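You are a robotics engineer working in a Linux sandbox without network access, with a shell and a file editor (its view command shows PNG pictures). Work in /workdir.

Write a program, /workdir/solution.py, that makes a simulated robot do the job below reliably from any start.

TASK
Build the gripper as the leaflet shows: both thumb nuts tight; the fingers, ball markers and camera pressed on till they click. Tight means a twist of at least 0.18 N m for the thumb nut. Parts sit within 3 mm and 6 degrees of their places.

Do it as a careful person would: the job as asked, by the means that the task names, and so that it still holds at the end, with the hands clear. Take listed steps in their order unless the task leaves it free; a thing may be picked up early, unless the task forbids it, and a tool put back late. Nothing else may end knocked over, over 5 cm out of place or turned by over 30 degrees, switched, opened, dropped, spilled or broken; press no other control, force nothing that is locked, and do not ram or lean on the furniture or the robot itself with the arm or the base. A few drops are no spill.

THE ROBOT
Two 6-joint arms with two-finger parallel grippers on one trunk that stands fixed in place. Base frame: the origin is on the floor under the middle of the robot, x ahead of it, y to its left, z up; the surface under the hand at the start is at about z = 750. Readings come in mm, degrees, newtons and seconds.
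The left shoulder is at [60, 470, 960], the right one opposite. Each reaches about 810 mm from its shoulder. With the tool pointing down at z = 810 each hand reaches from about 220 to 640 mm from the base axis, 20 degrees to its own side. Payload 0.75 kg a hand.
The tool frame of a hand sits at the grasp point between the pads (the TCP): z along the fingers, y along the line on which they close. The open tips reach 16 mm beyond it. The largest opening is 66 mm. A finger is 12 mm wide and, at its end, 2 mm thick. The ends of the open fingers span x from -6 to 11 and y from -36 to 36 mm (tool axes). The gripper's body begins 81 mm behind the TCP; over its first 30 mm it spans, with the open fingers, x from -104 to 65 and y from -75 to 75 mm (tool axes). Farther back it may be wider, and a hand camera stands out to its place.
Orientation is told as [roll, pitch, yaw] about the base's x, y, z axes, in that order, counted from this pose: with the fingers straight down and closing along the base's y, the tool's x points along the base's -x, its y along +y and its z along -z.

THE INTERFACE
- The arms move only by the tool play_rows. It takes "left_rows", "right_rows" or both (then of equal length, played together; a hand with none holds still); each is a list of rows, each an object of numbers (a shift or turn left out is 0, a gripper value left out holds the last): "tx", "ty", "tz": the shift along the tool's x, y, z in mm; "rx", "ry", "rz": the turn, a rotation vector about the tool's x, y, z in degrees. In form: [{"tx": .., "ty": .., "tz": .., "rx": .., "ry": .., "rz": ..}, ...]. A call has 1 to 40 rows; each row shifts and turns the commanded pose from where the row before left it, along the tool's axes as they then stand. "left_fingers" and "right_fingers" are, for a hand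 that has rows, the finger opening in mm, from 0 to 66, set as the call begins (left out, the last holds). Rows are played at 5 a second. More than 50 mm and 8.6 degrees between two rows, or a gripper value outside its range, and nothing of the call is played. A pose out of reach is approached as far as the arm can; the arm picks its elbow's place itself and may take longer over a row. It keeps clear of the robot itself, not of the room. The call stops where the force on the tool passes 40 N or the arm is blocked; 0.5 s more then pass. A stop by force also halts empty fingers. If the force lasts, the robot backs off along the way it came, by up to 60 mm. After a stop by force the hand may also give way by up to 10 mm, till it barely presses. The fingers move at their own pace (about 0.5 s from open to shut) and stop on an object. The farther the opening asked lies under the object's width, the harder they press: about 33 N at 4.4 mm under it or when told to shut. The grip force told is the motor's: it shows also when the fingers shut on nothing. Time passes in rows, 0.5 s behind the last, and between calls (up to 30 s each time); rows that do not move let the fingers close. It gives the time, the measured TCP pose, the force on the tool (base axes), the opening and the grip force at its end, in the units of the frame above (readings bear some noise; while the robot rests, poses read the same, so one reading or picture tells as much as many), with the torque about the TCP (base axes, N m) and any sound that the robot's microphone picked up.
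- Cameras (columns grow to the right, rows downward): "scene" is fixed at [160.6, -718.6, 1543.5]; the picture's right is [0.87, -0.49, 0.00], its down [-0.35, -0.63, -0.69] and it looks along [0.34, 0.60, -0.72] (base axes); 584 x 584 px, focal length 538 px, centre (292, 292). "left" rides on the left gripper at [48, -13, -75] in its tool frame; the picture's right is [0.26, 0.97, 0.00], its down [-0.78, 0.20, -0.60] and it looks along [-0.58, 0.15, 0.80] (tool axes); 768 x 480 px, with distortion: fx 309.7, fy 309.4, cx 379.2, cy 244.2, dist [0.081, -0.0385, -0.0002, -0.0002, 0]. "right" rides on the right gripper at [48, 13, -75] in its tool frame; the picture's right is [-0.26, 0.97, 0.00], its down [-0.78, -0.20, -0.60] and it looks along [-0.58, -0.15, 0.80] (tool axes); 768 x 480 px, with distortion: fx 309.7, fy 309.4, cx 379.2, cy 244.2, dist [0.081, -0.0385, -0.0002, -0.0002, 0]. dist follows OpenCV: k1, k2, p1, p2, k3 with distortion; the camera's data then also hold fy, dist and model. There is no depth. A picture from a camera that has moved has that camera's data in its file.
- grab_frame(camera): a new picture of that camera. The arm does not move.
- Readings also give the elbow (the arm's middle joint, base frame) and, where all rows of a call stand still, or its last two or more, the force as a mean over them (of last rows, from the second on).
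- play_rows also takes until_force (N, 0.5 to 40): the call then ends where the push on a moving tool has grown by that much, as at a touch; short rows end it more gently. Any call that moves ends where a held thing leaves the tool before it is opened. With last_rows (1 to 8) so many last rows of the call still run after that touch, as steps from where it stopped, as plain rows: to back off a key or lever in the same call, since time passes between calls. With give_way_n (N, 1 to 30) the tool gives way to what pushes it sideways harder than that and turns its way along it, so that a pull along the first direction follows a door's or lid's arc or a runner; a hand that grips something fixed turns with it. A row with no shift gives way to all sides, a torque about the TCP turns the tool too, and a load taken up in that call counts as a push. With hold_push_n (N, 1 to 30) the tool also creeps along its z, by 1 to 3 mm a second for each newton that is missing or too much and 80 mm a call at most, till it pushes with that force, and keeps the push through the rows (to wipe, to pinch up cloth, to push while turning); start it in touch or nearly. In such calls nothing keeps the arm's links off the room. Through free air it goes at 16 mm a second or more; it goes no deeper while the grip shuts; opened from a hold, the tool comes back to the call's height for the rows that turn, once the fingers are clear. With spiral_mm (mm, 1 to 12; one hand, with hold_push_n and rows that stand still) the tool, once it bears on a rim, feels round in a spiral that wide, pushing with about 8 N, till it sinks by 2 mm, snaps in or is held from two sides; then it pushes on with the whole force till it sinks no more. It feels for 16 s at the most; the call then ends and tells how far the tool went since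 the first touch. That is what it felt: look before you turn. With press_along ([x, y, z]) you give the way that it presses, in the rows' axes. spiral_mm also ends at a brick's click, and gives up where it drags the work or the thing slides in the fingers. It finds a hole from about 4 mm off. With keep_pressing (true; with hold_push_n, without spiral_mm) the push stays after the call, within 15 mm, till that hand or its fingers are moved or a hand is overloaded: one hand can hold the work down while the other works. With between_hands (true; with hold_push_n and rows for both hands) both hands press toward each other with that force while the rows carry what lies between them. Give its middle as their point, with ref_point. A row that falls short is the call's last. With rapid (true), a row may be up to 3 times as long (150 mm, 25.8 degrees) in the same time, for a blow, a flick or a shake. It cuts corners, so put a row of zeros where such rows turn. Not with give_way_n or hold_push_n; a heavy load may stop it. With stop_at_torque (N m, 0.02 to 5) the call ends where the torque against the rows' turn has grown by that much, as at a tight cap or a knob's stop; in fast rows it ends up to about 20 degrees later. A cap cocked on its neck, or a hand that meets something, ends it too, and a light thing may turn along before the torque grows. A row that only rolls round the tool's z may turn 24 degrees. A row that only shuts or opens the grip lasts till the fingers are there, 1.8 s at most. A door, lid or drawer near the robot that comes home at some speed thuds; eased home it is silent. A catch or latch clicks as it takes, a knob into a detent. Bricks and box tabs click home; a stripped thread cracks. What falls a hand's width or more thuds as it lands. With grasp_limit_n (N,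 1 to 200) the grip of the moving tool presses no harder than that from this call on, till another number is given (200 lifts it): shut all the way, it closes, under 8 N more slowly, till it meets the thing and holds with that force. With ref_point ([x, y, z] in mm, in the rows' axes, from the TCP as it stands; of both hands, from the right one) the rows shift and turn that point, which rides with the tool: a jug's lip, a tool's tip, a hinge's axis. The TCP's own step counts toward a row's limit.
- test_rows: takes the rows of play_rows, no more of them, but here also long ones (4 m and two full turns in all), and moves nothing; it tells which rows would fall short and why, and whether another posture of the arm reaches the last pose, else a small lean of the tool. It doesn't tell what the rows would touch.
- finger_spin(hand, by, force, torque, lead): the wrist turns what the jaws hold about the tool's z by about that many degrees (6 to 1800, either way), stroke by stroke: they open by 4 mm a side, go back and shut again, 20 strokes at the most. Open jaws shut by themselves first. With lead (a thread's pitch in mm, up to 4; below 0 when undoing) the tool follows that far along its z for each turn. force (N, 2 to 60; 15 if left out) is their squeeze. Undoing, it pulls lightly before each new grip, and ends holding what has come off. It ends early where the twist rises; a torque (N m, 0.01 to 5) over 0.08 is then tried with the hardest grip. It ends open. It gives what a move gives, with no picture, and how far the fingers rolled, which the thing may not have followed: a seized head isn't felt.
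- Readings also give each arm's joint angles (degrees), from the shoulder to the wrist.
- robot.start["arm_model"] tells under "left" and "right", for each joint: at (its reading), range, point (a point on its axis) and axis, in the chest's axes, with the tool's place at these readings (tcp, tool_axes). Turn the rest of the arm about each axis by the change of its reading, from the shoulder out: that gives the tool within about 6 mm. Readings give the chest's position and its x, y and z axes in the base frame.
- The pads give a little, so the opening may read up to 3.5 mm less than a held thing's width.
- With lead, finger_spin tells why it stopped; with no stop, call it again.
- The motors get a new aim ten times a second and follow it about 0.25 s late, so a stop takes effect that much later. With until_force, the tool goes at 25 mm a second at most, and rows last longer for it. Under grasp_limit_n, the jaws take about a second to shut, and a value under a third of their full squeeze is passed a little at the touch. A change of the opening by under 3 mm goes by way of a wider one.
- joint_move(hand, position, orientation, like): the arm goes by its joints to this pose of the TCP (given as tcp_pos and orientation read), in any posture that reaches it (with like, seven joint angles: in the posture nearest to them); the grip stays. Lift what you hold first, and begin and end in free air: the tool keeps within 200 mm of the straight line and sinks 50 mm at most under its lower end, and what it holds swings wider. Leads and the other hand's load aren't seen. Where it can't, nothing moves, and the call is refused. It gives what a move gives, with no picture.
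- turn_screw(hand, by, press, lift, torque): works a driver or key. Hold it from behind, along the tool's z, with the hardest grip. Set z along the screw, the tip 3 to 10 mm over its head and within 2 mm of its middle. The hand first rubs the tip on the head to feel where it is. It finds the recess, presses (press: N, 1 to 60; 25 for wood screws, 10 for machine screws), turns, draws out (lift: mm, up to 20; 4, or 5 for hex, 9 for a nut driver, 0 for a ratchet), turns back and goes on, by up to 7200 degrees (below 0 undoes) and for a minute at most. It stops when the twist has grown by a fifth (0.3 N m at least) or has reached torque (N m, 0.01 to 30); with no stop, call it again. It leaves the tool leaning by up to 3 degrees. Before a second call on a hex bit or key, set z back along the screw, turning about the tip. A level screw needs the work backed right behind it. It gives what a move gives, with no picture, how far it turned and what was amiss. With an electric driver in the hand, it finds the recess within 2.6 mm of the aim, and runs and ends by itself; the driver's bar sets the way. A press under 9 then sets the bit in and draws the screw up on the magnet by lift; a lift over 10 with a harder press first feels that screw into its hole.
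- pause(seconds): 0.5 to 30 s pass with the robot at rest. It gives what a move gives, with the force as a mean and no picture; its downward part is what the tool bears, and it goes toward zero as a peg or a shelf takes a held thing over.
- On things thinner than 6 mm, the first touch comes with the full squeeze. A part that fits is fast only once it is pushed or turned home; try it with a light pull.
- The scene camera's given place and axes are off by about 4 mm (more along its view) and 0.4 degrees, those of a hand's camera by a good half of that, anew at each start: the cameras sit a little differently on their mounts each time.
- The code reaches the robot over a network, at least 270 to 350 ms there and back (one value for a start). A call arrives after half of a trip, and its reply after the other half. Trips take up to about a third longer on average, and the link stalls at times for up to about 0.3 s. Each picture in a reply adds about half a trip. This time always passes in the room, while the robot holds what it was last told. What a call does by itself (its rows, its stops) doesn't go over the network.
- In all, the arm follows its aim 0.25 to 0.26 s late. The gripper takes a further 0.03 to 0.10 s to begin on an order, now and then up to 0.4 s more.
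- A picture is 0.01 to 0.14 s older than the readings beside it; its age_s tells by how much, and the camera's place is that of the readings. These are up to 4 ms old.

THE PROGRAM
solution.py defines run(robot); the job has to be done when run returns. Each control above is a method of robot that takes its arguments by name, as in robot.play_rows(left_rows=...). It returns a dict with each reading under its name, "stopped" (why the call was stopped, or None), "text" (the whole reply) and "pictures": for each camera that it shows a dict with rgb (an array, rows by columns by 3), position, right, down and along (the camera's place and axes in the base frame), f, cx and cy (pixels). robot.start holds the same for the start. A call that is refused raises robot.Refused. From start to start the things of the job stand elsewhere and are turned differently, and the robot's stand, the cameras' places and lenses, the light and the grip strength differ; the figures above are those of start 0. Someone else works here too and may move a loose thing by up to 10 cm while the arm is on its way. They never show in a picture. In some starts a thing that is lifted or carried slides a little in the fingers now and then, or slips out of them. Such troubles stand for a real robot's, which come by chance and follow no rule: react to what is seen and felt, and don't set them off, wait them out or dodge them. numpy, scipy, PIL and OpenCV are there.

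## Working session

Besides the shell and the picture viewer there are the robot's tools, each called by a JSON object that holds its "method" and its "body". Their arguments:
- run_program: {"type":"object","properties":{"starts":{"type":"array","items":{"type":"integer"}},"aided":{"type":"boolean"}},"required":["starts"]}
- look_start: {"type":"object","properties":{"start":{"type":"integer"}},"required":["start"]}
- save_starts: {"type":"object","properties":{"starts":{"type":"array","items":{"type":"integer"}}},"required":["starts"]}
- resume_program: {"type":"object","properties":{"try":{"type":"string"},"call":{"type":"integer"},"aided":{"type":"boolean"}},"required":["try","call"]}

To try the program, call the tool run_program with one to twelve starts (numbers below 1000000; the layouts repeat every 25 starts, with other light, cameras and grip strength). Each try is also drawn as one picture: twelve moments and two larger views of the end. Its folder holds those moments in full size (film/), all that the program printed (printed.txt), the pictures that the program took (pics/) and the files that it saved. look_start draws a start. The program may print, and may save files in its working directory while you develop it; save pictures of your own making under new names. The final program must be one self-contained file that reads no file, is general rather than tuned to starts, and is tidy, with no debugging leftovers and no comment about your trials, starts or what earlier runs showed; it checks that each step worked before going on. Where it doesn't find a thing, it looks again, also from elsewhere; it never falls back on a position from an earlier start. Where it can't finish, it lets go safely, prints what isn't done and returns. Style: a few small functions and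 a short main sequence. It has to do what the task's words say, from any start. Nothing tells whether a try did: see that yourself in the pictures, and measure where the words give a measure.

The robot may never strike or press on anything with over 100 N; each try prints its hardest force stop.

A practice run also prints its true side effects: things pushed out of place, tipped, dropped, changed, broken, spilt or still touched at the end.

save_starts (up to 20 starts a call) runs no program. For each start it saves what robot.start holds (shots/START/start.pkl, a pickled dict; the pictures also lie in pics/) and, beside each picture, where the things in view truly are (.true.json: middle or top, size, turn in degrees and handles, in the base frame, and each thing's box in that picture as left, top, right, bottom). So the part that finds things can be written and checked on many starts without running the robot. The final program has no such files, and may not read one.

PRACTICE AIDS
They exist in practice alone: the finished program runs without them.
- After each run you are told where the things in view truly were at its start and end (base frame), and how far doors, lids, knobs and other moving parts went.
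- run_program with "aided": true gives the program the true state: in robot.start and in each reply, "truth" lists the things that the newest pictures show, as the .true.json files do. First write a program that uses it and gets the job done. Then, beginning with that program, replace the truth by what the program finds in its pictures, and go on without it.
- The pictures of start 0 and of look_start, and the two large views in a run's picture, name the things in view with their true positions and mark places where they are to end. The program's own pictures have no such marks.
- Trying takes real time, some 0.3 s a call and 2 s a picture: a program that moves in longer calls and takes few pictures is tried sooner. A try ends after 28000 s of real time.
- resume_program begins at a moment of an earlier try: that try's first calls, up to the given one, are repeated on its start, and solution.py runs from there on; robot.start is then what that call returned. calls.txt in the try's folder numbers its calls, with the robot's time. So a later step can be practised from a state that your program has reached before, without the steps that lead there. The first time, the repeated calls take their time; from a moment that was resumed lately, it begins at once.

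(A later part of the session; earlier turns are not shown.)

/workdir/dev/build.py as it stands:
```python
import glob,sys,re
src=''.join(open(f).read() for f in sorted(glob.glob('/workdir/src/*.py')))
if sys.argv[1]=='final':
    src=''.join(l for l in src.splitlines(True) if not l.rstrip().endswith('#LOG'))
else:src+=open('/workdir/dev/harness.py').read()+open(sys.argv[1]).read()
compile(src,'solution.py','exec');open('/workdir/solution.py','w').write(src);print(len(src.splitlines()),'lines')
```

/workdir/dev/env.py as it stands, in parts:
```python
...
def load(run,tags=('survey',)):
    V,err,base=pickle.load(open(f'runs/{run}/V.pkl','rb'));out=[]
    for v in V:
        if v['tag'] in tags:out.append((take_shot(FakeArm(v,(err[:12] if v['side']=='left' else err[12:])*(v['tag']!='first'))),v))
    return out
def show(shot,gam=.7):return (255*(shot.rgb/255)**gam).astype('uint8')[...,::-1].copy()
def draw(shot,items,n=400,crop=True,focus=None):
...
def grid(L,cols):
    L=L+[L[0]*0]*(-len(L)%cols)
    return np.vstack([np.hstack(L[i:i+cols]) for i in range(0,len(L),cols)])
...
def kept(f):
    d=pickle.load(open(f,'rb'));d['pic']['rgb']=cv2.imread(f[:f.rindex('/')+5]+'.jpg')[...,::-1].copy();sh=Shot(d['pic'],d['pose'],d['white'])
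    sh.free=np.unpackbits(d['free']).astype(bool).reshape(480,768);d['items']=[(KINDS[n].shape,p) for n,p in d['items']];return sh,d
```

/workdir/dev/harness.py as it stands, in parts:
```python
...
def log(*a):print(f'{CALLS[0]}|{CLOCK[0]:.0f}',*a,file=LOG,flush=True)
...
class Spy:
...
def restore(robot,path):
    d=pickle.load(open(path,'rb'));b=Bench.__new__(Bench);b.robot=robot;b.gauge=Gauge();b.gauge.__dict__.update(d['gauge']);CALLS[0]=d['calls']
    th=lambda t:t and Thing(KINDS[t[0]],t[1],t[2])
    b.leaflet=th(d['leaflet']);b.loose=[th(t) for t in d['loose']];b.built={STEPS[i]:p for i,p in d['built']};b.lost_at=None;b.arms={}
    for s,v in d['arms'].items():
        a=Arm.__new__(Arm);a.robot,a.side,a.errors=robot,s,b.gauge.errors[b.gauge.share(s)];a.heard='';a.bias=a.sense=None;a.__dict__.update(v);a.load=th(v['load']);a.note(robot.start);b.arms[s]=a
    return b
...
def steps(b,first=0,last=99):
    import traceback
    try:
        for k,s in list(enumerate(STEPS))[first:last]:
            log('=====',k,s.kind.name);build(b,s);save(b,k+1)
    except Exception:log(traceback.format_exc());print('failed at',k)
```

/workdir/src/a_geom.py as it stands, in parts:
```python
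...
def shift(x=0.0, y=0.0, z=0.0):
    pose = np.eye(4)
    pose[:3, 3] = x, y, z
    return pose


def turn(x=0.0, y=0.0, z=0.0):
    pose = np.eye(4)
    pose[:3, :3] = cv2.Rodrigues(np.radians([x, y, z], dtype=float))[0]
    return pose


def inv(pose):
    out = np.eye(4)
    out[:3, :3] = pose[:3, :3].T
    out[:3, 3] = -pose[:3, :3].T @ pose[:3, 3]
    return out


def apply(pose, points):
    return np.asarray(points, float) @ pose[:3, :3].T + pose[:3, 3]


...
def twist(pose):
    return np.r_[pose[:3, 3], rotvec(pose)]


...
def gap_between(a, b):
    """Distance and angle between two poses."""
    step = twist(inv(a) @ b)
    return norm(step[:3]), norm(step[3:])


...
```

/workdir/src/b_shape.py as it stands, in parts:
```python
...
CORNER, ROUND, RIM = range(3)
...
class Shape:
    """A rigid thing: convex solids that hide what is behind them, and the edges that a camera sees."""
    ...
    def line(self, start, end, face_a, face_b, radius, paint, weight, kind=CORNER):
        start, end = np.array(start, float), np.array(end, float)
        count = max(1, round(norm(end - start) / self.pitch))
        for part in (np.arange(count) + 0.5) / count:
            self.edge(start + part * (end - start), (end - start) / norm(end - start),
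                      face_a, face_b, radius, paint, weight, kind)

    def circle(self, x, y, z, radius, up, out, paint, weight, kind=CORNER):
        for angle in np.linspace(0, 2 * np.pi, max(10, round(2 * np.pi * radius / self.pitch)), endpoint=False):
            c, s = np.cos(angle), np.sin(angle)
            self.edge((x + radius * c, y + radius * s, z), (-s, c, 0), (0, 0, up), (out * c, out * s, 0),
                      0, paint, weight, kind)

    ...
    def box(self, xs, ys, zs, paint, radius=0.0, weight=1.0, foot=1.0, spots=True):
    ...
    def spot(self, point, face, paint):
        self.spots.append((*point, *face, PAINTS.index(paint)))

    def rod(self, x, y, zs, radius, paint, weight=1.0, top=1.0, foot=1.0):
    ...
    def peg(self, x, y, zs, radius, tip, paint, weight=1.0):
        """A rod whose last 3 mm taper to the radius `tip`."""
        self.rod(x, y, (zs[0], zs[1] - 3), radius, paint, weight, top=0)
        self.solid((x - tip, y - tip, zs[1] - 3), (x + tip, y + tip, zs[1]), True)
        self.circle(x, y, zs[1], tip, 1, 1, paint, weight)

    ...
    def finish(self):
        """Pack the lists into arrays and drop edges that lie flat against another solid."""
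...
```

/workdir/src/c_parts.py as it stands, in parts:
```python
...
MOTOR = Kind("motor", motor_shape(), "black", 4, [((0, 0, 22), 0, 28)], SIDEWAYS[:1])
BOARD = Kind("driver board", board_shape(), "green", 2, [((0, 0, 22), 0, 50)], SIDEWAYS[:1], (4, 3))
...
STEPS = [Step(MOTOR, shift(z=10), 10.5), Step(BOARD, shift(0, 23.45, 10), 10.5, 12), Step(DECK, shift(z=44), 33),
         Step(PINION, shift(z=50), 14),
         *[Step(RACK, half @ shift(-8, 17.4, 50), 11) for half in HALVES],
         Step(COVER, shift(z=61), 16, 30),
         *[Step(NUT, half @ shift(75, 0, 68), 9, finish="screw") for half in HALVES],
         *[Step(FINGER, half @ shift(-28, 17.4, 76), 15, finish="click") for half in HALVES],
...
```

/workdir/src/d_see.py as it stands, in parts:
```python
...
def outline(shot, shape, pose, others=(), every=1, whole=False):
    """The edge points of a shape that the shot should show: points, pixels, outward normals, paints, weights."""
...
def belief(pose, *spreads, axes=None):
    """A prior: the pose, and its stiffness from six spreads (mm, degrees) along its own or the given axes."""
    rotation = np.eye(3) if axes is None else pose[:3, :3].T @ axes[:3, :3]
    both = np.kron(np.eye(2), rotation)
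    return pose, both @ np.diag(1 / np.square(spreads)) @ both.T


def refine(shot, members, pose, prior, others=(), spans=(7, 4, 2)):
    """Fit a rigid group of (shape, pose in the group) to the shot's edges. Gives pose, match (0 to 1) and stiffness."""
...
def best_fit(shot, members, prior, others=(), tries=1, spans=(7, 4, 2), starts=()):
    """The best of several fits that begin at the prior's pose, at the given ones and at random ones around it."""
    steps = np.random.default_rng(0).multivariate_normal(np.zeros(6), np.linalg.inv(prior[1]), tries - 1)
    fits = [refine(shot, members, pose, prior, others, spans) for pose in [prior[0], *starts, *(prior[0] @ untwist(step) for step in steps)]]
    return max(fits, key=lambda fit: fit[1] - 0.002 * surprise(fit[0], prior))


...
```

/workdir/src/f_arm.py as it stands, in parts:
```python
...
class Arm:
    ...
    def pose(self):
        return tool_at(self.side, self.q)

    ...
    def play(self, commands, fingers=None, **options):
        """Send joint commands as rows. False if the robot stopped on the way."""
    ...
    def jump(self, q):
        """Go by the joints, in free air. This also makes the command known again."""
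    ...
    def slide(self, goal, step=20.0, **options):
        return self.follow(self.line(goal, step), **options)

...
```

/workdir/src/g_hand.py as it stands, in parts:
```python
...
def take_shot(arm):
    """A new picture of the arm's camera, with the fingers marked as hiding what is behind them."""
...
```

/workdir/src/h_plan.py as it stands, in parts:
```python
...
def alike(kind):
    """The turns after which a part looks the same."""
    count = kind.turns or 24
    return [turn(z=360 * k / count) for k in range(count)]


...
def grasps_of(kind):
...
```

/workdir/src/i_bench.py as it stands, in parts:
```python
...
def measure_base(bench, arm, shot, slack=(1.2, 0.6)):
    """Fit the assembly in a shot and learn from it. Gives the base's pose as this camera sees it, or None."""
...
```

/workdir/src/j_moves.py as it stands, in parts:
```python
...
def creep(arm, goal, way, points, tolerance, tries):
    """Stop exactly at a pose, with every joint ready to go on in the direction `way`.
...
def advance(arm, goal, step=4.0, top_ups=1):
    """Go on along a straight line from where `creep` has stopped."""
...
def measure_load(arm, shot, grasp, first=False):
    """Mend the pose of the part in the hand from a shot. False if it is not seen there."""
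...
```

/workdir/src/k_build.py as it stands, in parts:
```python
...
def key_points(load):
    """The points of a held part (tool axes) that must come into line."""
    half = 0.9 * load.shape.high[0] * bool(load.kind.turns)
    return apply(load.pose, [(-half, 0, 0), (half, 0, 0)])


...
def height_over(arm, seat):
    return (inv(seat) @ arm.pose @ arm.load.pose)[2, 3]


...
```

```bash
cd /workdir; cat > dev/lg.sh <<'E'
#!/bin/bash
# lg.sh RUN [from-pattern] 
f=$(ls -d /workdir/runs/$1* | head -1)/log.txt
sed -n "/${2:-.}/,\$p" $f | grep -v ' loose \|sweep ' | sed 's/np.float64//g; s/  */ /g; s/\[ /[/g; s/ \]/]/g' | cut -c1-${W:-220}
E
chmod +x dev/lg.sh; dev/lg.sh 014_start0 'SAVED survey' | head -150
```

```text
92|254 SAVED survey cpu 40
92|254 slide [430.03 9.66 -0.7 388.25 -10.38 19.2 337.16 -19.33 47.46 269.73 -34.68 98.65] [0. 0. 0. 0. 0. 0. 0. 0. 0. 0. 0. 0.]
92|254 base plan ('left', -10, 35.4, (1.3), array([269.73, -34.68, 750.3 , 0. , 0. , 98.65]))
94|264 base left 0.75 [0.32 0.41 1.24 0.09 0.06 0.01] 3.7
96|268 creep 1.9 [-0.39 1.8 -0.29 -0.48 -0.2 -0.07]
97|270 creep 0.19 [0.26 0.09 0.37 0.21 -0.08 -0.07]
98|270 base left 0.74 [-0.31 0.52 -0.2 0.1 0.12 0.01] 0.6
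102|277 at grasp [-2.22 0.56 0.05 0.09 -0.07 0.31] gap 35.2 35.4
107|294 settle left 0.84 [-1.28 -0.61 -0.52 0.19 0.19 -1.25]
107|294 SAVED 0 cpu 42
107|294 [279.57 -31.22 749.83 0.02 0.05 97.47] {'name': 'gripper base', 'centre': [280.0, -27.0, 789.0], 'size': [210.0, 120.0, 77.0], 'yaw': 98.0, 'tilt': 0, 'foot_top_z': [750.0, 827.0]}
107|294 ===== 0 motor
107|294 plans [((1.7), True, 'left', 0, 28, [394.0, 373.0, 774.0])]
109|300 refit motor [(0.77)] [0.86 0.75 -2.19 0.2 -0.36 -1.29]
111|304 creep 2.05 [-1.99 -0.07 -1.1 -0.42 -0.46 -0.11]
112|306 creep 0.76 [0.37 0.68 0.64 0.24 0.05 -0.]
113|306 refit motor [(0.71)] [0.04 -0.28 1.7 -0.32 -0.03 0.01]
117|314 at grasp [1.13 0.44 1.71 -0.14 0.17 0.] gap 27.3 28
118|316 lifted [0.48 0.89 44.33] [0.09 -1.69 -0.8 0.33 0.14 -0.12] [16.62 14.66 120.08 -1.62 44.48 -0.46]
119|316 load motor [0.69] [0.24 1.03 -0.89 1.18 -1.65 0.83] gap 27.3
121|322 load motor [0.67] [-0.08 0.15 -0.08 -0.27 -0.09 0.35] gap 27.3
121|322 base left 0.52 [0.15 -0.13 2.98 -0.09 0.02 0.2] 24.9
121|322 base left 0.56 [0.09 -0.11 3.12 -0.06 0.08 0.21] 27.3
121|322 line 0.81 [0.16 0.6 -7.05 -0.58 0.17 0.29]
122|325 creep 0.86 [-0.5 -0.66 1.3 0.12 -0.01 -0.17]
123|326 creep 1.02 [-0.03 0.71 3.05 -0.49 0.16 0.14]
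124|328 creep 1.14 [-0.92 0.68 1.71 -0.08 0.08 -0.17]
125|330 creep 2.05 [1.12 1.39 1.47 -0.29 0.27 -0.07]
126|332 creep 0.89 [-0.05 0.93 1.44 0.12 -0.12 0.01]
127|332 load motor [0.65] [0.24 -0.08 -0.33 -0.38 -0.15 0.08] gap 27.3
127|332 base left 0.55 [1.44 0.73 -0.55 0.05 0.08 0.02] 2.3
127|332 base left 0.55 [1.44 0.73 -0.55 0.05 0.09 0.02] 1.8
127|332 line 0.79 [-0.38 -0.59 -1.54 -0.26 -0.34 0.1]
128|334 creep 1.81 [0.28 -1.61 -2.88 0.34 -0.11 0.01]
129|336 creep 0.86 [-0.65 -0.45 -0.87 -0.16 -0.14 0.1]
130|338 creep 0.99 [-0.83 0.61 1.39 -0.07 0.17 -0.21]
131|340 creep 2.01 [0.75 1.57 1.78 -0.38 0.15 0.19]
132|342 creep 1.65 [0.43 -1.49 -1.77 0.23 -0.12 0.]
133|342 load motor [0.65] [0. -0. 0.01 -0.1 -0.01 0.05] gap 27.3
133|342 base left 0.55 [-0.16 0.07 -0.39 0.02 0.1 -0.01] 0.7
133|342 base left 0.55 [-0.16 0.07 -0.39 0.01 0.09 -0.01] 0.6
133|342 line 1.35 [0.4 -1.26 -1.69 0.1 -0.11 0.04]
134|344 creep 1.21 [-0.18 -1.26 0.39 -0.1 0.08 -0.06]
135|346 creep 1.9 [1.96 -0.09 -0.03 0.3 -0.21 0.21]
136|348 creep 0.82 [0.68 -0.42 -2.09 0.1 0.09 0.04]
137|350 creep 1.05 [0.17 0.92 0.83 -0.2 -0.03 -0.08]
138|352 creep 1.59 [-1.19 1.11 3.08 0. -0.03 -0.09]
139|352 load motor [0.67] [-0.11 0.04 0.25 0.01 0.03 0.06] gap 27.3
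139|352 base left 0.54 [0.14 0. -0.35 0.09 0.14 0.] 0.9
139|352 base left 0.54 [0.14 0.01 -0.35 0.09 0.14 0.] 0.9
139|352 line 1.56 [-1.26 0.96 3.35 -0.06 -0.08 -0.04]
140|354 creep 0.39 [0.43 -0.1 -1.41 -0.06 -0.07 0.19]
141|356 creep 1.4 [-0.84 1.09 -0.07 -0.27 0.32 -0.01]
142|358 creep 0.72 [-0.02 -0.57 -1.63 0.24 -0.16 0.08]
143|360 creep 0.87 [0.78 0.27 1.01 -0.07 -0.07 -0.13]
144|362 creep 1.63 [-0.37 -1.54 -1.35 0.04 -0.06 -0.1]
145|362 load motor [0.67] [0.05 -0.01 -0.15 -0.11 -0.02 0.02] gap 27.3
145|362 base left 0.55 [0.04 0.14 -0.35 0. 0.06 -0.04] 0.5
145|362 base left 0.54 [0.04 0.14 -0.35 0. 0.06 -0.04] 0.5
145|362 line 1.67 [-0.5 -1.57 -1.55 -0.02 -0.01 -0.12]
145|362 SAVED 0lined cpu 43
146|365 lowered [-3.32 -0.97 10.12 -0.32 0.88 -0.21] [3.4, -6.0, 13.6] 
147|367 push 4 0 [-0.02 -0.1 -0.01 0.4 -0.09 0.09] [0.3, 0.6, 17.7] 
148|368 now [-3.68 -0.97 10.14 -0.32 1.18 -0.29]
149|372 push 5 4 [0.05 -0.49 0.7 -0. 0.1 0.3] [3.4, -6.7, 19.9] 
150|373 now [-4.32 -0.86 9.45 -0.22 1.29 -0.49]
151|378 push 10 5 [-0.15 -0.3 0.93 -0.4 -0.01 0.01] [4.7, -9.4, 27.1] 
152|379 now [-4.62 -0.89 8.54 -0.22 1.09 -0.5]
155|382 load motor [0.63] [-0.2 -0.24 -0.5 -0.28 -1.09 -0.15] gap 27.3
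155|382 base left 0.57 [-0.03 -0.24 -0.2 -0.03 0.03 -0.01] 0.2
155|382 base left 0.57 [-0.02 -0.25 -0.2 -0.03 0.03 -0.01] 0.2
155|382 line 0.3 [0.96 -0.21 -12.01 -0.79 -0.96 -0.43]
156|384 creep 1.35 [1.4 -0.08 -0.52 0.17 -0.07 0.01]
157|386 creep 0.94 [-0.93 -0.16 -0.46 0.07 0.13 0.13]
158|388 creep 0.81 [-0.88 0.26 0.95 0.08 0.12 -0.08]
159|390 creep 1.38 [0.29 1.07 2.24 -0.42 0.11 -0.18]
160|392 creep 0.75 [-0.63 0.01 -0.3 -0.12 -0.18 0.02]
161|392 load motor [0.63] [0.14 0.05 -0.27 -0.24 -0.27 -0.07] gap 27.3
161|392 base left 0.56 [0.06 0.02 -0.22 -0.01 0.01 0.02] 0.2
161|392 base left 0.56 [0.06 0.02 -0.22 -0.01 0.01 0.02] 0.2
161|392 line 0.77 [-0.49 -0.02 -0.63 -0.35 -0.46 -0.03]
162|394 creep 0.34 [-0.23 -0.22 -0.19 0.04 0.05 -0.14]
163|394 load motor [0.65] [0.13 -0.01 -0.28 -0.14 -0.14 -0.09] gap 27.3
163|394 base left 0.56 [0.08 -0.42 -0.13 0.02 0.01 0.07] 0.2
163|394 base left 0.55 [0.09 -0.43 -0.13 0.02 0.02 0.08] 0.1
163|394 line 0.42 [0.36 -0.33 -0.4 -0.11 -0.11 -0.15]
163|394 SAVED 0lined cpu 44
164|397 lowered [-4.06 -0.2 9.82 -0.41 0.8 -0.37] [0.8, -2.5, 11.1] 
165|399 push 4 0 [-0.02 -0.1 0.29 0.2 0. 0.09] [-1.8, 3.9, 16.8] 
166|400 now [-4.36 -0.19 9.53 -0.41 1. -0.46]
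167|404 push 5 4 [0.15 -0.46 0.63 -0.11 0. 0.2] [3.2, -5.1, 18.7] 
168|406 now [-4.89 0.05 8.94 -0.31 0.9 -0.57]
169|410 push 10 5 [-0.03 -0.08 0.9 -0.11 0.1 0.3] [4.2, -9.0, 24.9] 
170|411 now [-5.09 0.11 8.05 -0.21 0.91 -0.87]
173|414 load motor [0.61] [-0.03 -0.05 -0.83 0.01 -0.58 0.06] gap 27.3
173|414 base left 0.54 [-0.34 0.46 -0.33 -0.05 0.1 -0.09] 0.8
173|414 base left 0.54 [-0.33 0.47 -0.34 -0.05 0.1 -0.09] 0.7
173|414 line 1.68 [2.04 0.89 -11.99 -0.68 -0.33 -0.04]
174|417 creep 0.79 [-0.25 -0.58 -1. 0.3 0.08 0.21]
175|419 creep 0.3 [-0.01 0.21 0.37 -0.18 -0.14 -0.09]
176|419 load motor [0.59, 0.65] [0.21 0.02 -0.48 -0.05 -0.32 0.02] gap 27.3
176|419 base left 0.54 [0.34 0.06 -0.04 0. -0.01 -0.02] 0.1
176|419 base left 0.55 [0.34 0.06 -0.04 0.01 -0.01 -0.02] 0.0
176|419 line 0.03 [0.24 -0.08 0.12 -0.14 -0.51 -0.09]
176|419 SAVED 0lined cpu 44
177|422 lowered [-4. -0.25 9.46 -0.3 0.95 -0.42] [-0.1, 1.8, 11.5] 
178|423 push 4 0 [-0.01 -0.1 0.2 0.1 0. -0.] [-3.0, 7.0, 15.6] 
179|425 now [-4.25 -0.24 9.27 -0.3 1.05 -0.41]
180|429 push 5 4 [-0.38 -0.25 0.29 -0.1 -0. 0.1] [2.7, -4.7, 20.3] 
181|430 now [-4.58 -0.49 8.97 -0.3 1.06 -0.51]
182|434 push 10 5 [-0.31 -0.23 0.89 -0.31 0.19 0.11] [4.8, -8.7, 26.4] 
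183|436 now [-4.86 -0.64 8.08 -0.2 1.16 -0.6]
186|439 load motor [0.6, 0.62] [-0.03 -0.03 -0.98 0.21 -0.37 0.04] gap 27.3
186|439 base left 0.55 [-0.34 0.05 -0.28 0.01 0.06 0.02] 0.4
186|439 base left 0.55 [-0.34 0.05 -0.28 0.02 0.06 0.02] 0.4
186|439 line 2.24 [1.25 1.8 -9.39 -0.8 -0.3 -0.28]
187|441 creep 0.41 [0.38 -0.27 0.54 -0.33 -0.1 0.08]
188|443 creep 0.91 [-1.03 0.11 1.17 0.28 0.11 -0.14]
189|445 creep 0.89 [-0.8 0.32 -0.29 -0.02 0.01 -0.02]
190|447 creep 2.74 [2.6 0.66 -0.11 -0.15 0. 0.27]
191|449 creep 1.38 [-0.13 -1.2 -0.96 0.38 0.02 -0.02]
192|449 load motor [0.63] [0.27 0.02 -0.55 -0.15 -0.3 -0.01] gap 27.3
192|449 base left 0.54 [-0.7 -0.57 1.35 0.04 0.18 0.05] 6.7
192|449 base left 0.54 [-0.7 -0.57 1.35 0.05 0.18 0.05] 6.5
192|449 line 0.82 [0.64 -0.6 0.09 0.1 -0.32 0.01]
193|451 creep 0.63 [-0.4 0.45 0.88 -0.2 -0.03 0.01]
194|453 creep 0.98 [-0.85 -0.5 1.77 0.01 -0.23 -0.19]
195|455 creep 0.79 [0.26 -0.73 -1.2 0.09 0.18 0.02]
196|457 creep 1.01 [0.21 0.99 -1.38 -0. -0.13 0.01]
197|459 creep 1.3 [-0.25 1.21 -1.15 -0.11 0.17 0.01]
198|459 load motor [0.63] [0.14 0.01 -0.31 -0.13 -0.14 -0.09] gap 27.3
198|459 base left 0.55 [0.8 0.45 -0.28 -0. -0. -0.05] 0.7
198|459 base left 0.55 [0.8 0.45 -0.28 -0.01 -0. -0.05] 0.5
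198|459 line 0.87 [-0.48 0.42 -2.82 -0.1 0.08 -0.12]
199|461 creep 0.47 [0.16 -0.51 -0.32 -0.11 -0.12 -0.03]
200|463 creep 0.73 [-0.25 -0.65 0.83 0.09 -0.02 0.07]
201|465 creep 0.91 [-0.69 -0.25 -0.72 0.21 -0.11 -0.23]
202|467 creep 0.74 [0.57 -0.47 -0.71 0.19 -0.01 -0.03]
203|468 creep 0.63 [-0.26 0.57 1.23 -0.11 -0.02 0.06]
204|468 load motor [0.63] [0.09 -0.01 -0.24 -0.1 -0.06 -0.08] gap 27.3
204|468 base left 0.56 [-0.09 0.11 -0.24 0.06 0.03 -0.04] 0.3
204|468 base left 0.56 [-0.09 0.12 -0.25 0.07 0.03 -0.04] 0.3
204|468 line 0.79 [-0.2 0.68 0.96 -0.23 -0.17 -0.05]
205|471 creep 1.0 [0.44 -0.89 -0.22 -0.04 0.14 -0.04]
206|473 creep 1.55 [-0.11 1.49 0.75 -0.14 -0.17 0.04]
207|475 creep 0.53 [0.11 0.46 -0.94 -0.13 -0.06 -0.05]
208|476 creep 0.67 [0.38 -0.37 0.37 0.25 0.05 0.14]
209|478 creep 1.29 [0.82 -1.04 -0.67 -0.05 0.04 0.16]
210|478 load motor [0.63] [0.06 -0.01 -0.09 0.01 -0.13 -0.02] gap 27.3
210|478 base left 0.53 [-0.01 0.01 -0.1 0.01 -0.04 0.04] 0.1
```

```bash
cd /workdir; dev/lg.sh 014_start12 'SAVED survey' | grep -v 'creep\| base left\| base right\| load \| line \| now ' | cut -c1-170 | head -120
```

```text
103|291 SAVED survey cpu 43
103|291 slide [532.28 42.08 -85.27 396.35 161.71 -45.15 337.96 143.31 -104.55 261.2 -38.89 -91.09] [0. 0. 0. 0. 0. 0. 0. 0. 0. 0. 0. 0.]
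103|291 base plan ('left', 20, 35.4, (4.6), array([261.2 , -38.89, 749.08, -0. , -0. , -91.09]))
115|321 at grasp [1.07 0.64 3.85 -0.05 0.57 0.44] gap 35.2 35.4
121|342 settle left 0.86 [1.31 0.87 1.11 -0.04 -0.39 0.47]
121|342 SAVED 0 cpu 45
121|342 [276.05 -31.43 749.54 -0.02 0.01 -88.71] {'name': 'gripper base', 'centre': [278.0, -34.0, 789.0], 'size': [210.0, 120.0, 77.0], 'yaw': -89.0, 'tilt': 0, 'foot_to
121|342 ===== 0 motor
121|342 plans [((1.7), True, 'left', 0, 28, [430.0, 429.0, 772.0])]
123|351 refit motor [(0.7)] [-0.43 1.62 -3.16 0.42 0.02 0.6]
127|357 refit motor [(0.65), (0.65)] [-1.87 -1.15 4.3 -0.34 0.4 0.29]
130|365 at grasp [-0.25 -0.82 -0.23 -0.04 -0.11 0.17] gap 27.2 28
131|367 lifted [-1.36 -0.41 49.18] [-0.16 -1.39 -0.91 0.32 -0.27 -0.73] [6.48 17.69 114.51 -0.25 47.19 0.2]
152|404 SAVED 0lined cpu 46
153|407 lowered [-3.67 -0.44 11.25 -0.16 0.86 -0.24] [-5.9, 12.8, 11.9] 
154|409 push 4 0 [-0.54 -1.85 0.31 0.29 -0.29 0.21] [-2.5, 6.3, 17.2] 
156|415 push 5 4 [0.16 -0.78 0.79 -0.18 -0.03 -0.21] [1.3, -4.7, 18.1] 
158|420 push 10 5 [-0.16 -0.36 0.58 -0.31 0.09 0.07] [3.8, -5.5, 25.6] 
174|444 SAVED 0lined cpu 47
175|448 lowered [-3.83 -0.53 11.1 0.03 0.95 -0.14] [-1.2, 3.4, 11.7] 
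176|449 push 4 0 [-0.14 -0.53 0.32 0.38 -0.17 0.23] [-0.7, 3.1, 16.5] 
178|455 push 5 4 [0.18 -0.62 0.69 0.11 -0.2 0.02] [2.8, -5.5, 18.8] 
180|461 push 10 5 [0.04 -0.38 0.58 -0.21 -0.01 0.09] [3.9, -7.6, 26.5] 
207|505 SAVED 0lined cpu 47
208|508 lowered [0.74 0.25 1.22 -0.21 -0.22 -0.47] [-6.3, 14.5, 3.8] 
209|510 push 4 0 [-0.31 -0.25 0.23 -0.12 0.3 0.08] [3.5, -3.6, 12.5] 
211|516 push 5 4 [-0.07 -0.31 0.22 0.2 0.01 0.01] [2.5, -4.2, 12.5] 
213|521 push 10 5 [-0.04 -0.32 0.35 -0.12 -0.1 0.19] [2.7, -4.3, 19.2] 
214|522 SAVED 0lowered cpu 47
218|528 seat motor 0.74 [0.25 -0.28 -1.14 0.2 0.68 0.15] TRUE [0. -0. 0.5] yaw -0 tilt 0
218|528 SAVED 1 cpu 48
218|528 ===== 1 driver board
218|528 plans [((1.7), True, 'left', 0, 50, [433.0, 352.0, 769.0])]
220|534 refit driver board [(0.69), (0.68)] [-1.24 1.02 -0.77 -0.67 1.4 -0.45]
225|542 refit driver board [(0.74)] [0.87 -1.16 -2.67 -2.35 -1.23 0.46]
229|550 at grasp [1.55 0.15 0.94 -0.01 0.02 0.18] gap 48.6 50
230|552 lifted [-1.37 -0.53 44.85] [-0.15 -1.36 -0.65 0.44 -0.32 -0.85] [18.43 17.58 113.71 -1.89 43.56 7.16]
243|578 SAVED 1lined cpu 49
244|582 lowered [0.74 -0.54 10.84 0.16 -0.11 -0.2] [0.0, 2.8, 12.2] 
245|583 push 4 0 [0.19 -0. 0.2 -0.08 -0.01 0.1] [-6.3, 14.6, 18.7] 
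247|589 push 5 4 [0.9 -1.07 10.91 0.15 -0.02 -0.19] [5.8, -7.6, 10.7] 
248|590 SAVED 1lowered cpu 49
252|597 seat driver board 0.82 [0.12 0.28 -0.16 0.05 -0.12 -0.28] TRUE [0.4 0.5 0.5] yaw 0 tilt 0
252|597 SAVED 2 cpu 49
252|597 ===== 2 deck
252|597 plans [((0.0), True, 'left', 0, 56, [594.0, 355.0, 771.0])]
255|610 refit deck [(0.76)] [-0.31 2.61 -2.47 -0.93 -0.89 -0.28]
260|619 refit deck [(0.69), (0.69)] [-0.2 0.03 -0.4 0.73 0.41 -0.09]
264|627 at grasp [-0.22 0.98 3.95 -0.27 0.04 -0.38] gap 55.7 56
265|629 lifted [-6.47 1.45 34.49] [-0.26 -2.21 -1.04 0.12 -0.46 -0.5] [12.07 48. 61.67 -0.14 71.86 88.89]
283|664 SAVED 2lined cpu 51
284|669 lowered [0.61 -0.47 8.4 0.07 -0.3 -0.59] [0.0, 2.2, 11.2] 
285|671 push 4 0 [0.64 0.11 9.69 0.13 0.2 0.08] [-3.3, 9.1, 6.2] 
286|672 SAVED 2lowered cpu 51
290|678 seat deck 0.79 [-0.03 -0.46 -0.07 -0.88 0.12 0.2] TRUE [-0. 0. 0.] yaw 1 tilt 0
290|678 SAVED 3 cpu 51
290|678 ===== 3 pinion
290|678 plans [((0.3), True, 'right', 0, 14, [495.0, -239.0, 764.0])]
293|691 refit pinion [(0.62), (0.62)] [0.31 2.33 -1.03 -0.09 -0.01 -0.2]
298|699 refit pinion [(0.51), (0.5)] [-0.62 0.43 -1. 0.02 -0. -0.37]
304|711 at grasp [3.02 -1.07 4.31 0.16 0.47 0.74] gap 19.8 14
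306|715 plans [((0.3), True, 'right', 0, 14, [495.0, -237.0, 762.0])]
308|722 refit pinion [(0.62), (0.62)] [1.96 -2.64 2.09 0.06 0.04 0.66]
311|726 refit pinion [(0.56), (0.56)] [-0.19 -1.08 -2.12 0.07 0.14 0.14]
315|734 at grasp [-0.03 3.62 3.7 -0.52 0.24 -0.28] gap 12.2 14
316|736 lifted [-2.37 -4.94 40.95] [-0.11 -1.76 -1.34 0.07 0.21 -0.27] [27.88 37.41 81.2 0.34 62.32 -62.76]
331|762 SAVED 3lined cpu 55
332|765 lowered [0.08 0.49 1.31 0.29 0.17 0.08] [2.9, 4.4, 10.1] 
333|767 push 4 0 [0. -0.08 0.09 0.19 -0.21 -0.01] [0.9, 0.7, 16.6] 
335|773 push 5 4 [-0.14 0.08 0.19 0.1 -0.1 -0.] [-3.4, -6.8, 17.0] 
337|779 push 10 5 [0.15 0.07 -0.02 0.29 -0.21 -0.01] [-3.7, -7.5, 22.7] 
338|780 SAVED 3lowered cpu 55
342|786 seat pinion 0.56 [-0.19 0.06 0.45 -0.35 -0.05 0.01] TRUE [0. 0. 0.5] yaw 0 tilt 0
342|786 SAVED 4 cpu 55
342|786 ===== 4 rack
342|786 plans [((2.3), True, 'right', 0, 11.5, [511.0, -396.0, 774.0]), ((5.6), True, 'right', -20, 11.5, [601.0, -193.0, 770.0])]
344|792 refit rack [(0.63), (0.63)] [-2.27 0.31 -2.96 0.72 -0.57 0.4]
349|801 refit rack [(0.54), (0.53)] [0.45 -0.43 -1.01 0.32 -0.2 -0.02]
353|809 at grasp [2.8 -1.29 3.61 0.15 0.57 0.58] gap 9.9 11.5
354|812 lifted [-2.09 -0.37 33.81] [0.32 -2.09 -1.28 -0.02 0.36 -0.23] [10.37 35.11 84.84 -1.41 61.47 -9.57]
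367|835 SAVED 4lined cpu 58
368|838 lowered [0.08 -0.36 2.1 0.42 0.35 0.04] [2.6, 5.4, 6.5] 
369|840 push 4 0 [-1.28 -0.81 3.7 0.1 0.1 -0.] [-3.8, -10.1, 8.4] 
370|841 SAVED 4lowered cpu 58
374|848 seat rack 0.71 [1.01 -0.47 -0.33 -0.34 -0.71 0.62] TRUE [1.3 -1.3 0.] yaw -0 tilt 0
374|848 SAVED 5 cpu 58
374|848 ===== 5 rack
374|848 plans [((6.5), True, 'right', -10, 11.5, [601.0, -193.0, 770.0])]
376|853 refit rack [(0.57), (0.56)] [-3.15 -2.49 -4.01 0.29 0.05 0.18]
379|858 refit rack [(0.48), (0.38)] [-0.4 0.49 -3.87 0.37 0.23 -0.71]
379|858 plans [((12.9), False, 'left', 30, 11, [671.0, 154.0, 774.0]), ((2.8), True, 'right', 0, 11.5, [402.0, -147.0, 773.0])]
381|865 refit rack [(0.08), (0.15)] [-2.87 7.29 0.66 0.91 0.6 -174.37]
381|865 plans [((12.9), False, 'left', 30, 11, [671.0, 154.0, 774.0]), ((4.5), True, 'right', -10, 11.5, [612.0, -267.0, 773.0])]
383|872 refit rack [(0.2), (0.21)] [0.67 -8.08 -1.17 0.27 0.15 -19.53]
383|872 plans [((12.9), False, 'left', 30, 11, [671.0, 154.0, 774.0]), ((13.4), False, 'left', -40, 11, [754.0, 322.0, 775.0])]
386|889 refit rack [(0.48), (0.69)] [-31.81 24.56 6.02 77.22 64.23 76.31]
386|889 plans []
386|889 Traceback (most recent call last):
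 log('=====',k,s.kind.name);build(b,s);save(b,k+1)
 ~~~~~^^^^^
 raise Trouble("no plan")
<run_path>.Trouble: no plan
```

```bash
cd /workdir; dev/lg.sh 014_start7 'SAVED survey' | grep -v 'creep\| base left\| base right\| load \| line \| now ' | cut -c1-170 | head -70
```

```text
86|268 SAVED survey cpu 37
86|268 slide [502.65 179.98 178.77 354.17 158.3 204.31 292.27 89.32 260.25 263.14 -36.3 273.28] [0. 0. 0. 0. 0. 0. 0. 0. 0. 0. 0. 0.]
86|268 base plan ('left', 0, 35.4, (1.0), array([263.14, -36.3 , 750.63, 0. , 0. , -86.72]))
93|285 at grasp [0.14 0.41 -0.02 -0.24 0.06 -0.12] gap 35.2 35.4
99|305 settle left 0.76 [1.78 -1.83 0.08 -0.19 -0.5 -0.31]
99|305 SAVED 0 cpu 39
99|305 [275.54 -25.66 750.37 -0.09 0. -86.21] {'name': 'gripper base', 'centre': [280.0, -28.0, 789.0], 'size': [210.0, 120.0, 77.0], 'yaw': -86.0, 'tilt': 0, 'foot_top_z
99|305 ===== 0 motor
99|305 plans [((1.7), True, 'left', 0, 28, [544.0, 594.0, 775.0])]
101|313 refit motor [(0.71)] [-0.45 0.95 -0.59 0.43 0.17 -0.57]
104|317 refit motor [(0.7)] [0.47 -0.95 -0.94 0.22 -0.55 -0.27]
108|325 at grasp [1.05 2.6 2.78 -0.19 -0.05 -0.29] gap 27.5 28
109|327 lifted [-2.03 0.73 36.03] [0.35 -2.59 -0.54 -0.18 -0.11 -0.03] [-14.22 38.62 79.35 -0.93 62. 5.4]
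118|346 SAVED 0lined cpu 40
119|349 lowered [1.57 0.13 9.27 0.36 -0.44 0.09] [-4.6, 12.1, 14.0] 
120|351 push 4 0 [-0.81 0.34 1.13 0.2 0.19 0.2] [-2.3, 5.4, 19.7] 
122|356 push 5 4 [-3.99 -0.11 6.74 0.67 -0.54 0.21] [1.0, -2.5, 15.9] 
124|362 push 10 5 [-0.21 0.08 0.97 0.2 0.01 -0.3] [0.8, -4.2, 21.0] 
125|363 SAVED 0lowered cpu 40
129|369 seat motor 0.44 [0.86 1.16 -0.22 -0.32 -0.84 -0.3] TRUE [0.5 -7.1 3.5] yaw 0 tilt 25
129|369 SAVED 1 cpu 40
129|369 ===== 1 driver board
129|369 plans [((2.8), True, 'left', 10, 50, [448.0, 421.0, 766.0])]
131|378 refit driver board [(0.49), (0.72)] [-0.91 6.25 2.47 14.72 -1.86 1.06]
131|378 plans [((1.7), True, 'left', 0, 50, [445.0, 419.0, 767.0])]
133|381 refit driver board [(0.72)] [0.1 0.55 -0.59 1.43 -0.75 0.22]
137|387 refit driver board [(0.75)] [-0.41 -0.81 0.14 -1.72 0.57 -0.2]
140|392 at grasp [-0.61 0.26 -0.05 -0.18 -0.23 -0.07] gap 49.0 50
141|394 lifted [3.13 0.34 46.45] [0.02 -1.76 -0.57 -0.1 -0.13 -0.01] [8.37 17.53 113.84 -2.7 43.15 13.67]
155|421 SAVED 1lined cpu 42
156|424 lowered [3.83 0.27 9.98 0.11 -0.93 0.17] [0.4, 1.7, 11.2] 
157|426 push 4 0 [-0.03 0.36 0.8 0.13 -0.02 0.19] [-1.2, 3.7, 16.4] 
159|431 push 5 4 [0.21 0.76 1.39 0.13 0.09 0.2] [1.7, -2.8, 17.7] 
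161|437 push 10 5 [0.63 -0.05 2.11 0.24 -0.03 0.3] [3.3, -3.8, 24.0] 
168|446 SAVED 1lined cpu 42
169|449 lowered [1.44 -0.97 6.69 0.08 -0.63 -0.34] [-6.2, 13.3, 10.2] 
170|450 push 4 0 [0.07 0.51 0.09 0.01 -0. 0.09] [-2.4, 6.3, 16.7] 
172|456 push 5 4 [-0.01 1.3 0.01 0.01 0. 0.09] [2.4, -1.7, 18.0] 
174|461 push 10 5 [0.48 -2.02 10.28 0.69 0.06 -0.05] [2.1, -6.4, 18.2] 
175|463 SAVED 1lowered cpu 42
179|468 seat driver board 0.64 [-0.09 0.72 -0.64 -0.31 -1.55 -3.77] TRUE [-0.3 0.6 5.5] yaw 1 tilt 13
179|468 SAVED 2 cpu 42
179|468 ===== 2 deck
179|468 plans [((2.7), True, 'left', 0, 56, [377.0, 447.0, 763.0])]
181|474 refit deck [(0.73)] [-1.14 0.58 -0.71 0.84 0.84 -0.26]
185|480 refit deck [(0.73)] [-0.32 -0.38 -0.4 -0.41 0.11 -0.]
189|487 at grasp [0.84 0.37 0.29 -0.21 0.15 -0.54] gap 56.3 56
190|490 lifted [3.7 0.27 47.34] [0.32 -1.48 -0.5 0.27 -0.52 -0.52] [4.88 7.09 133.78 -1.57 29.3 -80.59]
215|532 SAVED 2lined cpu 44
216|537 lowered [1.17 -0.01 17.42 0. -0.53 -0.12] [-2.7, 8.7, 19.0] 
217|539 push 4 0 [-0.12 -0.03 0.24 -0.21 -0.39 0.06] [-5.1, 14.1, 24.0] 
219|544 push 5 4 [-0.31 0.04 0.59 -0.3 -0.08 0.11] [0.9, 0.0, 27.5] 
221|550 push 10 5 [1.94 -0.04 15.49 0.57 1.14 -0.27] [2.8, -5.8, 20.0] 
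222|551 SAVED 2lowered cpu 44
226|556 seat deck 0.8 [-0.06 -1.55 2.72 -5.65 0.09 0.11] TRUE [-1. 0.1 5.] yaw 0 tilt 6
226|556 SAVED 3 cpu 44
226|556 ===== 3 pinion
226|556 plans [((6.2), True, 'right', -30, 14, [596.0, -60.0, 764.0])]
229|570 refit pinion [(0.69), (0.69)] [-2.05 2.88 -1.06 0. 0.14 0.1]
233|577 refit pinion [(0.64), (0.64)] [-0.7 -0.27 -0.45 -0.02 0.11 0.29]
237|584 at grasp [-0.57 0.76 0.53 -0.12 -0.17 0.16] gap 12.8 14
238|586 lifted [-4.91 2.68 31.45] [0.13 -2.99 -0.69 -0.34 -0.14 0.35] [36.46 58.45 46.87 6.22 46.85 -12.1]
241|591 Traceback (most recent call last):
 log('=====',k,s.kind.name);build(b,s);save(b,k+1)
 ~~~~~^^^^^
 place = insert(bench, plan, step)
 raise Trouble("lost sight")
<run_path>.Trouble: lost sight
```

```bash
cd /workdir; cat > dev/k2.py <<'E'
# k2.py RUN:call ... : raw and overlay at hover
exec(open('/workdir/dev/env.py').read())
L=[]
for a in sys.argv[1:]:
    r,c=a.split(':');fs=sorted(glob.glob(glob.glob(f'runs/{r}*')[0]+f'/k/{int(c):04d}_*.pkl'));sh,d=kept(fs[-1]);it=d['items']
    px=outline(sh,*it[-1])[1];c=px.mean(0);h=max(110,np.ptp(px,axis=0).max()/2+50);k=760/(2*h);M=np.array([[k,0,380-k*c[0]],[0,k,380-k*c[1]]])
    im=cv2.warpAffine(show(sh,.55),M,(760,760),flags=cv2.INTER_CUBIC)
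    for j,(s,p) in enumerate(it):
        for u in outline(sh,s,p,[(a,b) for a,b in it if b is not p])[1]@M[:,:2].T+M[:,2]:cv2.circle(im,tuple(np.round(u*16).astype(int)),22,(0,255,0) if j<len(it)-1 else (0,0,255),-1,cv2.LINE_AA,4)
    L.append(im)
cv2.imwrite('tmp/a.png',grid(L,min(2,len(L))))
E
python dev/k2.py 014_start0:176 014_start12:152 014_start12:243 014_start12:283
```

```text
(no output)
```

View /workdir/tmp/a.png

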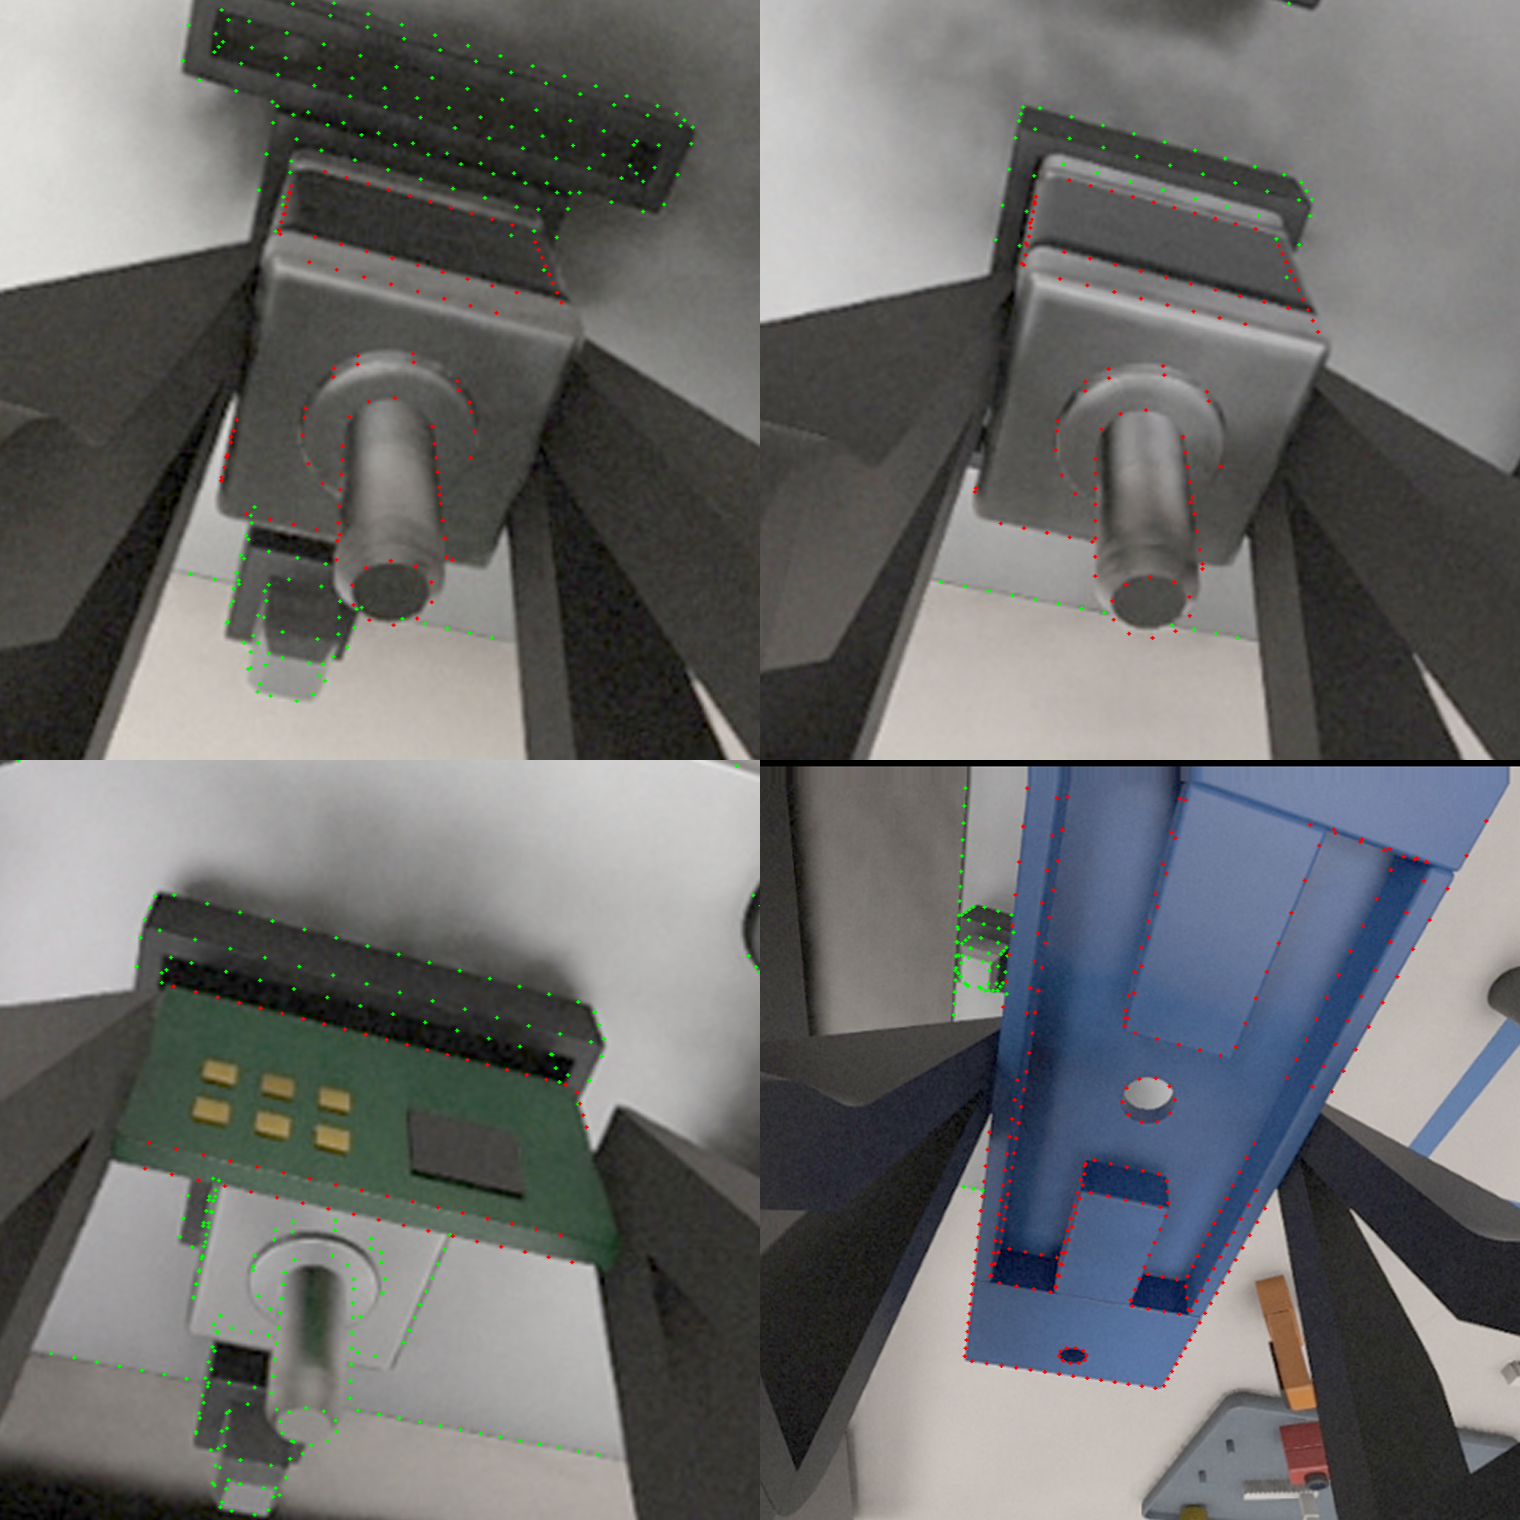

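```bash
cd /workdir; cat > dev/fd.py <<'E'
exec(open('/workdir/dev/env.py').read())
def shots_of(kind,pat='runs/01[4-9]*',tags=('refit','load'),most=40):
    out=[]
    for f in sorted(glob.glob(pat+'/k/*.pkl')):
        if f.endswith(tuple(t+'.pkl' for t in tags)):
            d=pickle.load(open(f,'rb'))
            if d['items'][0][0]==kind.name:out.append(f)
    ld=[f for f in out if 'load' in f];out=[f for f in out if 'load' not in f][:most//2]+ld[::len(ld)//(most//2)+1]
    return [(lambda s,d:[s,d['items'][0][1],f])(*kept(f)) for f in out]
def tune(make,p,steps,S,rounds=4):
    def ev(p,upd=False):
        sh=make(**p);m=[]
        for s in S:
            P,a,_=refine(s[0],[(sh,np.eye(4))],s[1],belief(s[1],2,2,2,2,2,2),spans=(5,3,2) if upd else (3,2));m.append(a)
            if upd:s[1]=P
        return np.mean(m)
    for r in range(rounds):
        ev(p,True);best=ev(p)
        for k,st in steps.items():
            for d in (st,-st):
                moved=False
                while (e:=ev({**p,k:p[k]+d/(1+r)}))>best:best=e;p={**p,k:p[k]+d/(1+r)};moved=True
                if moved:break
        print(round(best,3),{k:round(v,2) for k,v in p.items()},flush=True)
    sh=make(**p);cv2.imwrite('tmp/a.png',grid([draw(s[0],[(sh,s[1])],380) for s in S[::len(S)//8+1]],4));return p
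E
cat > dev/f1.py <<'E'
exec(open('/workdir/dev/fd.py').read())
def make(h,lo,hi,r,boss,top,tip,taper):
    shape = Shape(2)
    shape.box((-14.1, 14.1), (-14.1, 14.1), (0, h), "metal", r, spots=False)
    shape.rod(0, 0, (h, boss), 8, "metal", 0.6)
    shape.peg(0, 0, (boss, top), taper, tip, "metal")
    for side in (turn(z=angle) for angle in (0, 90, 180, 270)):
        for z,up in ((lo,-1),(hi,1)):
            shape.line(*apply(side, [(14.1, -12, z), (14.1, 12, z)]), side[:3, 0], (0, 0, up), 0, "black", 1, RIM)
        for y, z in itertools.product((-8, 0, 8), (9, 18)):
            shape.spot(apply(side, (14.1, y, z)), side[:3, 0], "black")
    return shape.finish()
S=shots_of(MOTOR,most=24);print(len(S))
for s in S:
    sh=make(30,6,24,1.5,32,54,3,4.2);s[1]=best_fit(s[0],[(sh,np.eye(4))],belief(s[1],1.5,1.5,3,2,2,1),tries=12)[0]
tune(make,dict(h=30,lo=6,hi=24,r=1.5,boss=32,top=54,tip=3,taper=4.2),dict(h=.5,lo=.7,hi=.5,r=.4,boss=.5,top=.7,tip=.2,taper=.15),S)
E
python dev/f1.py
cat > tmp/m2.py <<'E'
def run(robot):
    robot=Spy(robot);b=restore(robot,'/workdir/runs/014_start12/state_1lined.pkl');a=b.arms['left'];step=STEPS[1]
    g=[g for g in grasps_of(BOARD)][0];place=min((step.place@s for s in alike(BOARD)),key=lambda p:gap_between(b.gauge.base@p,a.pose@a.load.pose)[1])
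    for off in [(0,1.5),(0,-1.5),(1.5,0),(-1.5,1.5),(2,-2.5),(0,0)]:
        sh=take_shot(a);measure_load(a,sh,g);base=measure_base(b,a,sh);seat=base@place
        goal=shift(z=16)@seat@shift(*off)@inv(a.load.pose)
        creep(a,goal,(0,0,-1),key_points(a.load),.7,2);advance(a,shift(z=-6)@goal,2.5,0)
        log('TRIAL',off,twist(inv(seat)@a.pose@a.load.pose))
        a.play([a.command]*2,hold_push_n=8,spiral_mm=4,press_along=(a.pose[:3,:3].T@(0,0,-1)).tolist())
        log('AFTER',twist(inv(seat)@a.pose@a.load.pose),a.reply['left_force'])
        a.command=a.raw;a.slide(shift(z=28-height_over(a,seat))@a.pose,5);a.jump(a.q)
E
python dev/build.py tmp/m2.py
```

```text
17
0.726 {'h': 31.0, 'lo': 7.4, 'hi': 25.0, 'r': 1.5, 'boss': 32.5, 'top': 51.9, 'tip': 3, 'taper': 4.2}
0.729 {'h': 31.0, 'lo': 7.4, 'hi': 24.75, 'r': 1.5, 'boss': 32.0, 'top': 51.9, 'tip': 2.9, 'taper': 4.12}
0.73 {'h': 31.0, 'lo': 7.17, 'hi': 24.58, 'r': 1.5, 'boss': 32.0, 'top': 51.9, 'tip': 2.97, 'taper': 4.12}
0.739 {'h': 31.25, 'lo': 7.17, 'hi': 24.58, 'r': 1.5, 'boss': 32.0, 'top': 51.9, 'tip': 2.97, 'taper': 4.16}
1788 lines
```

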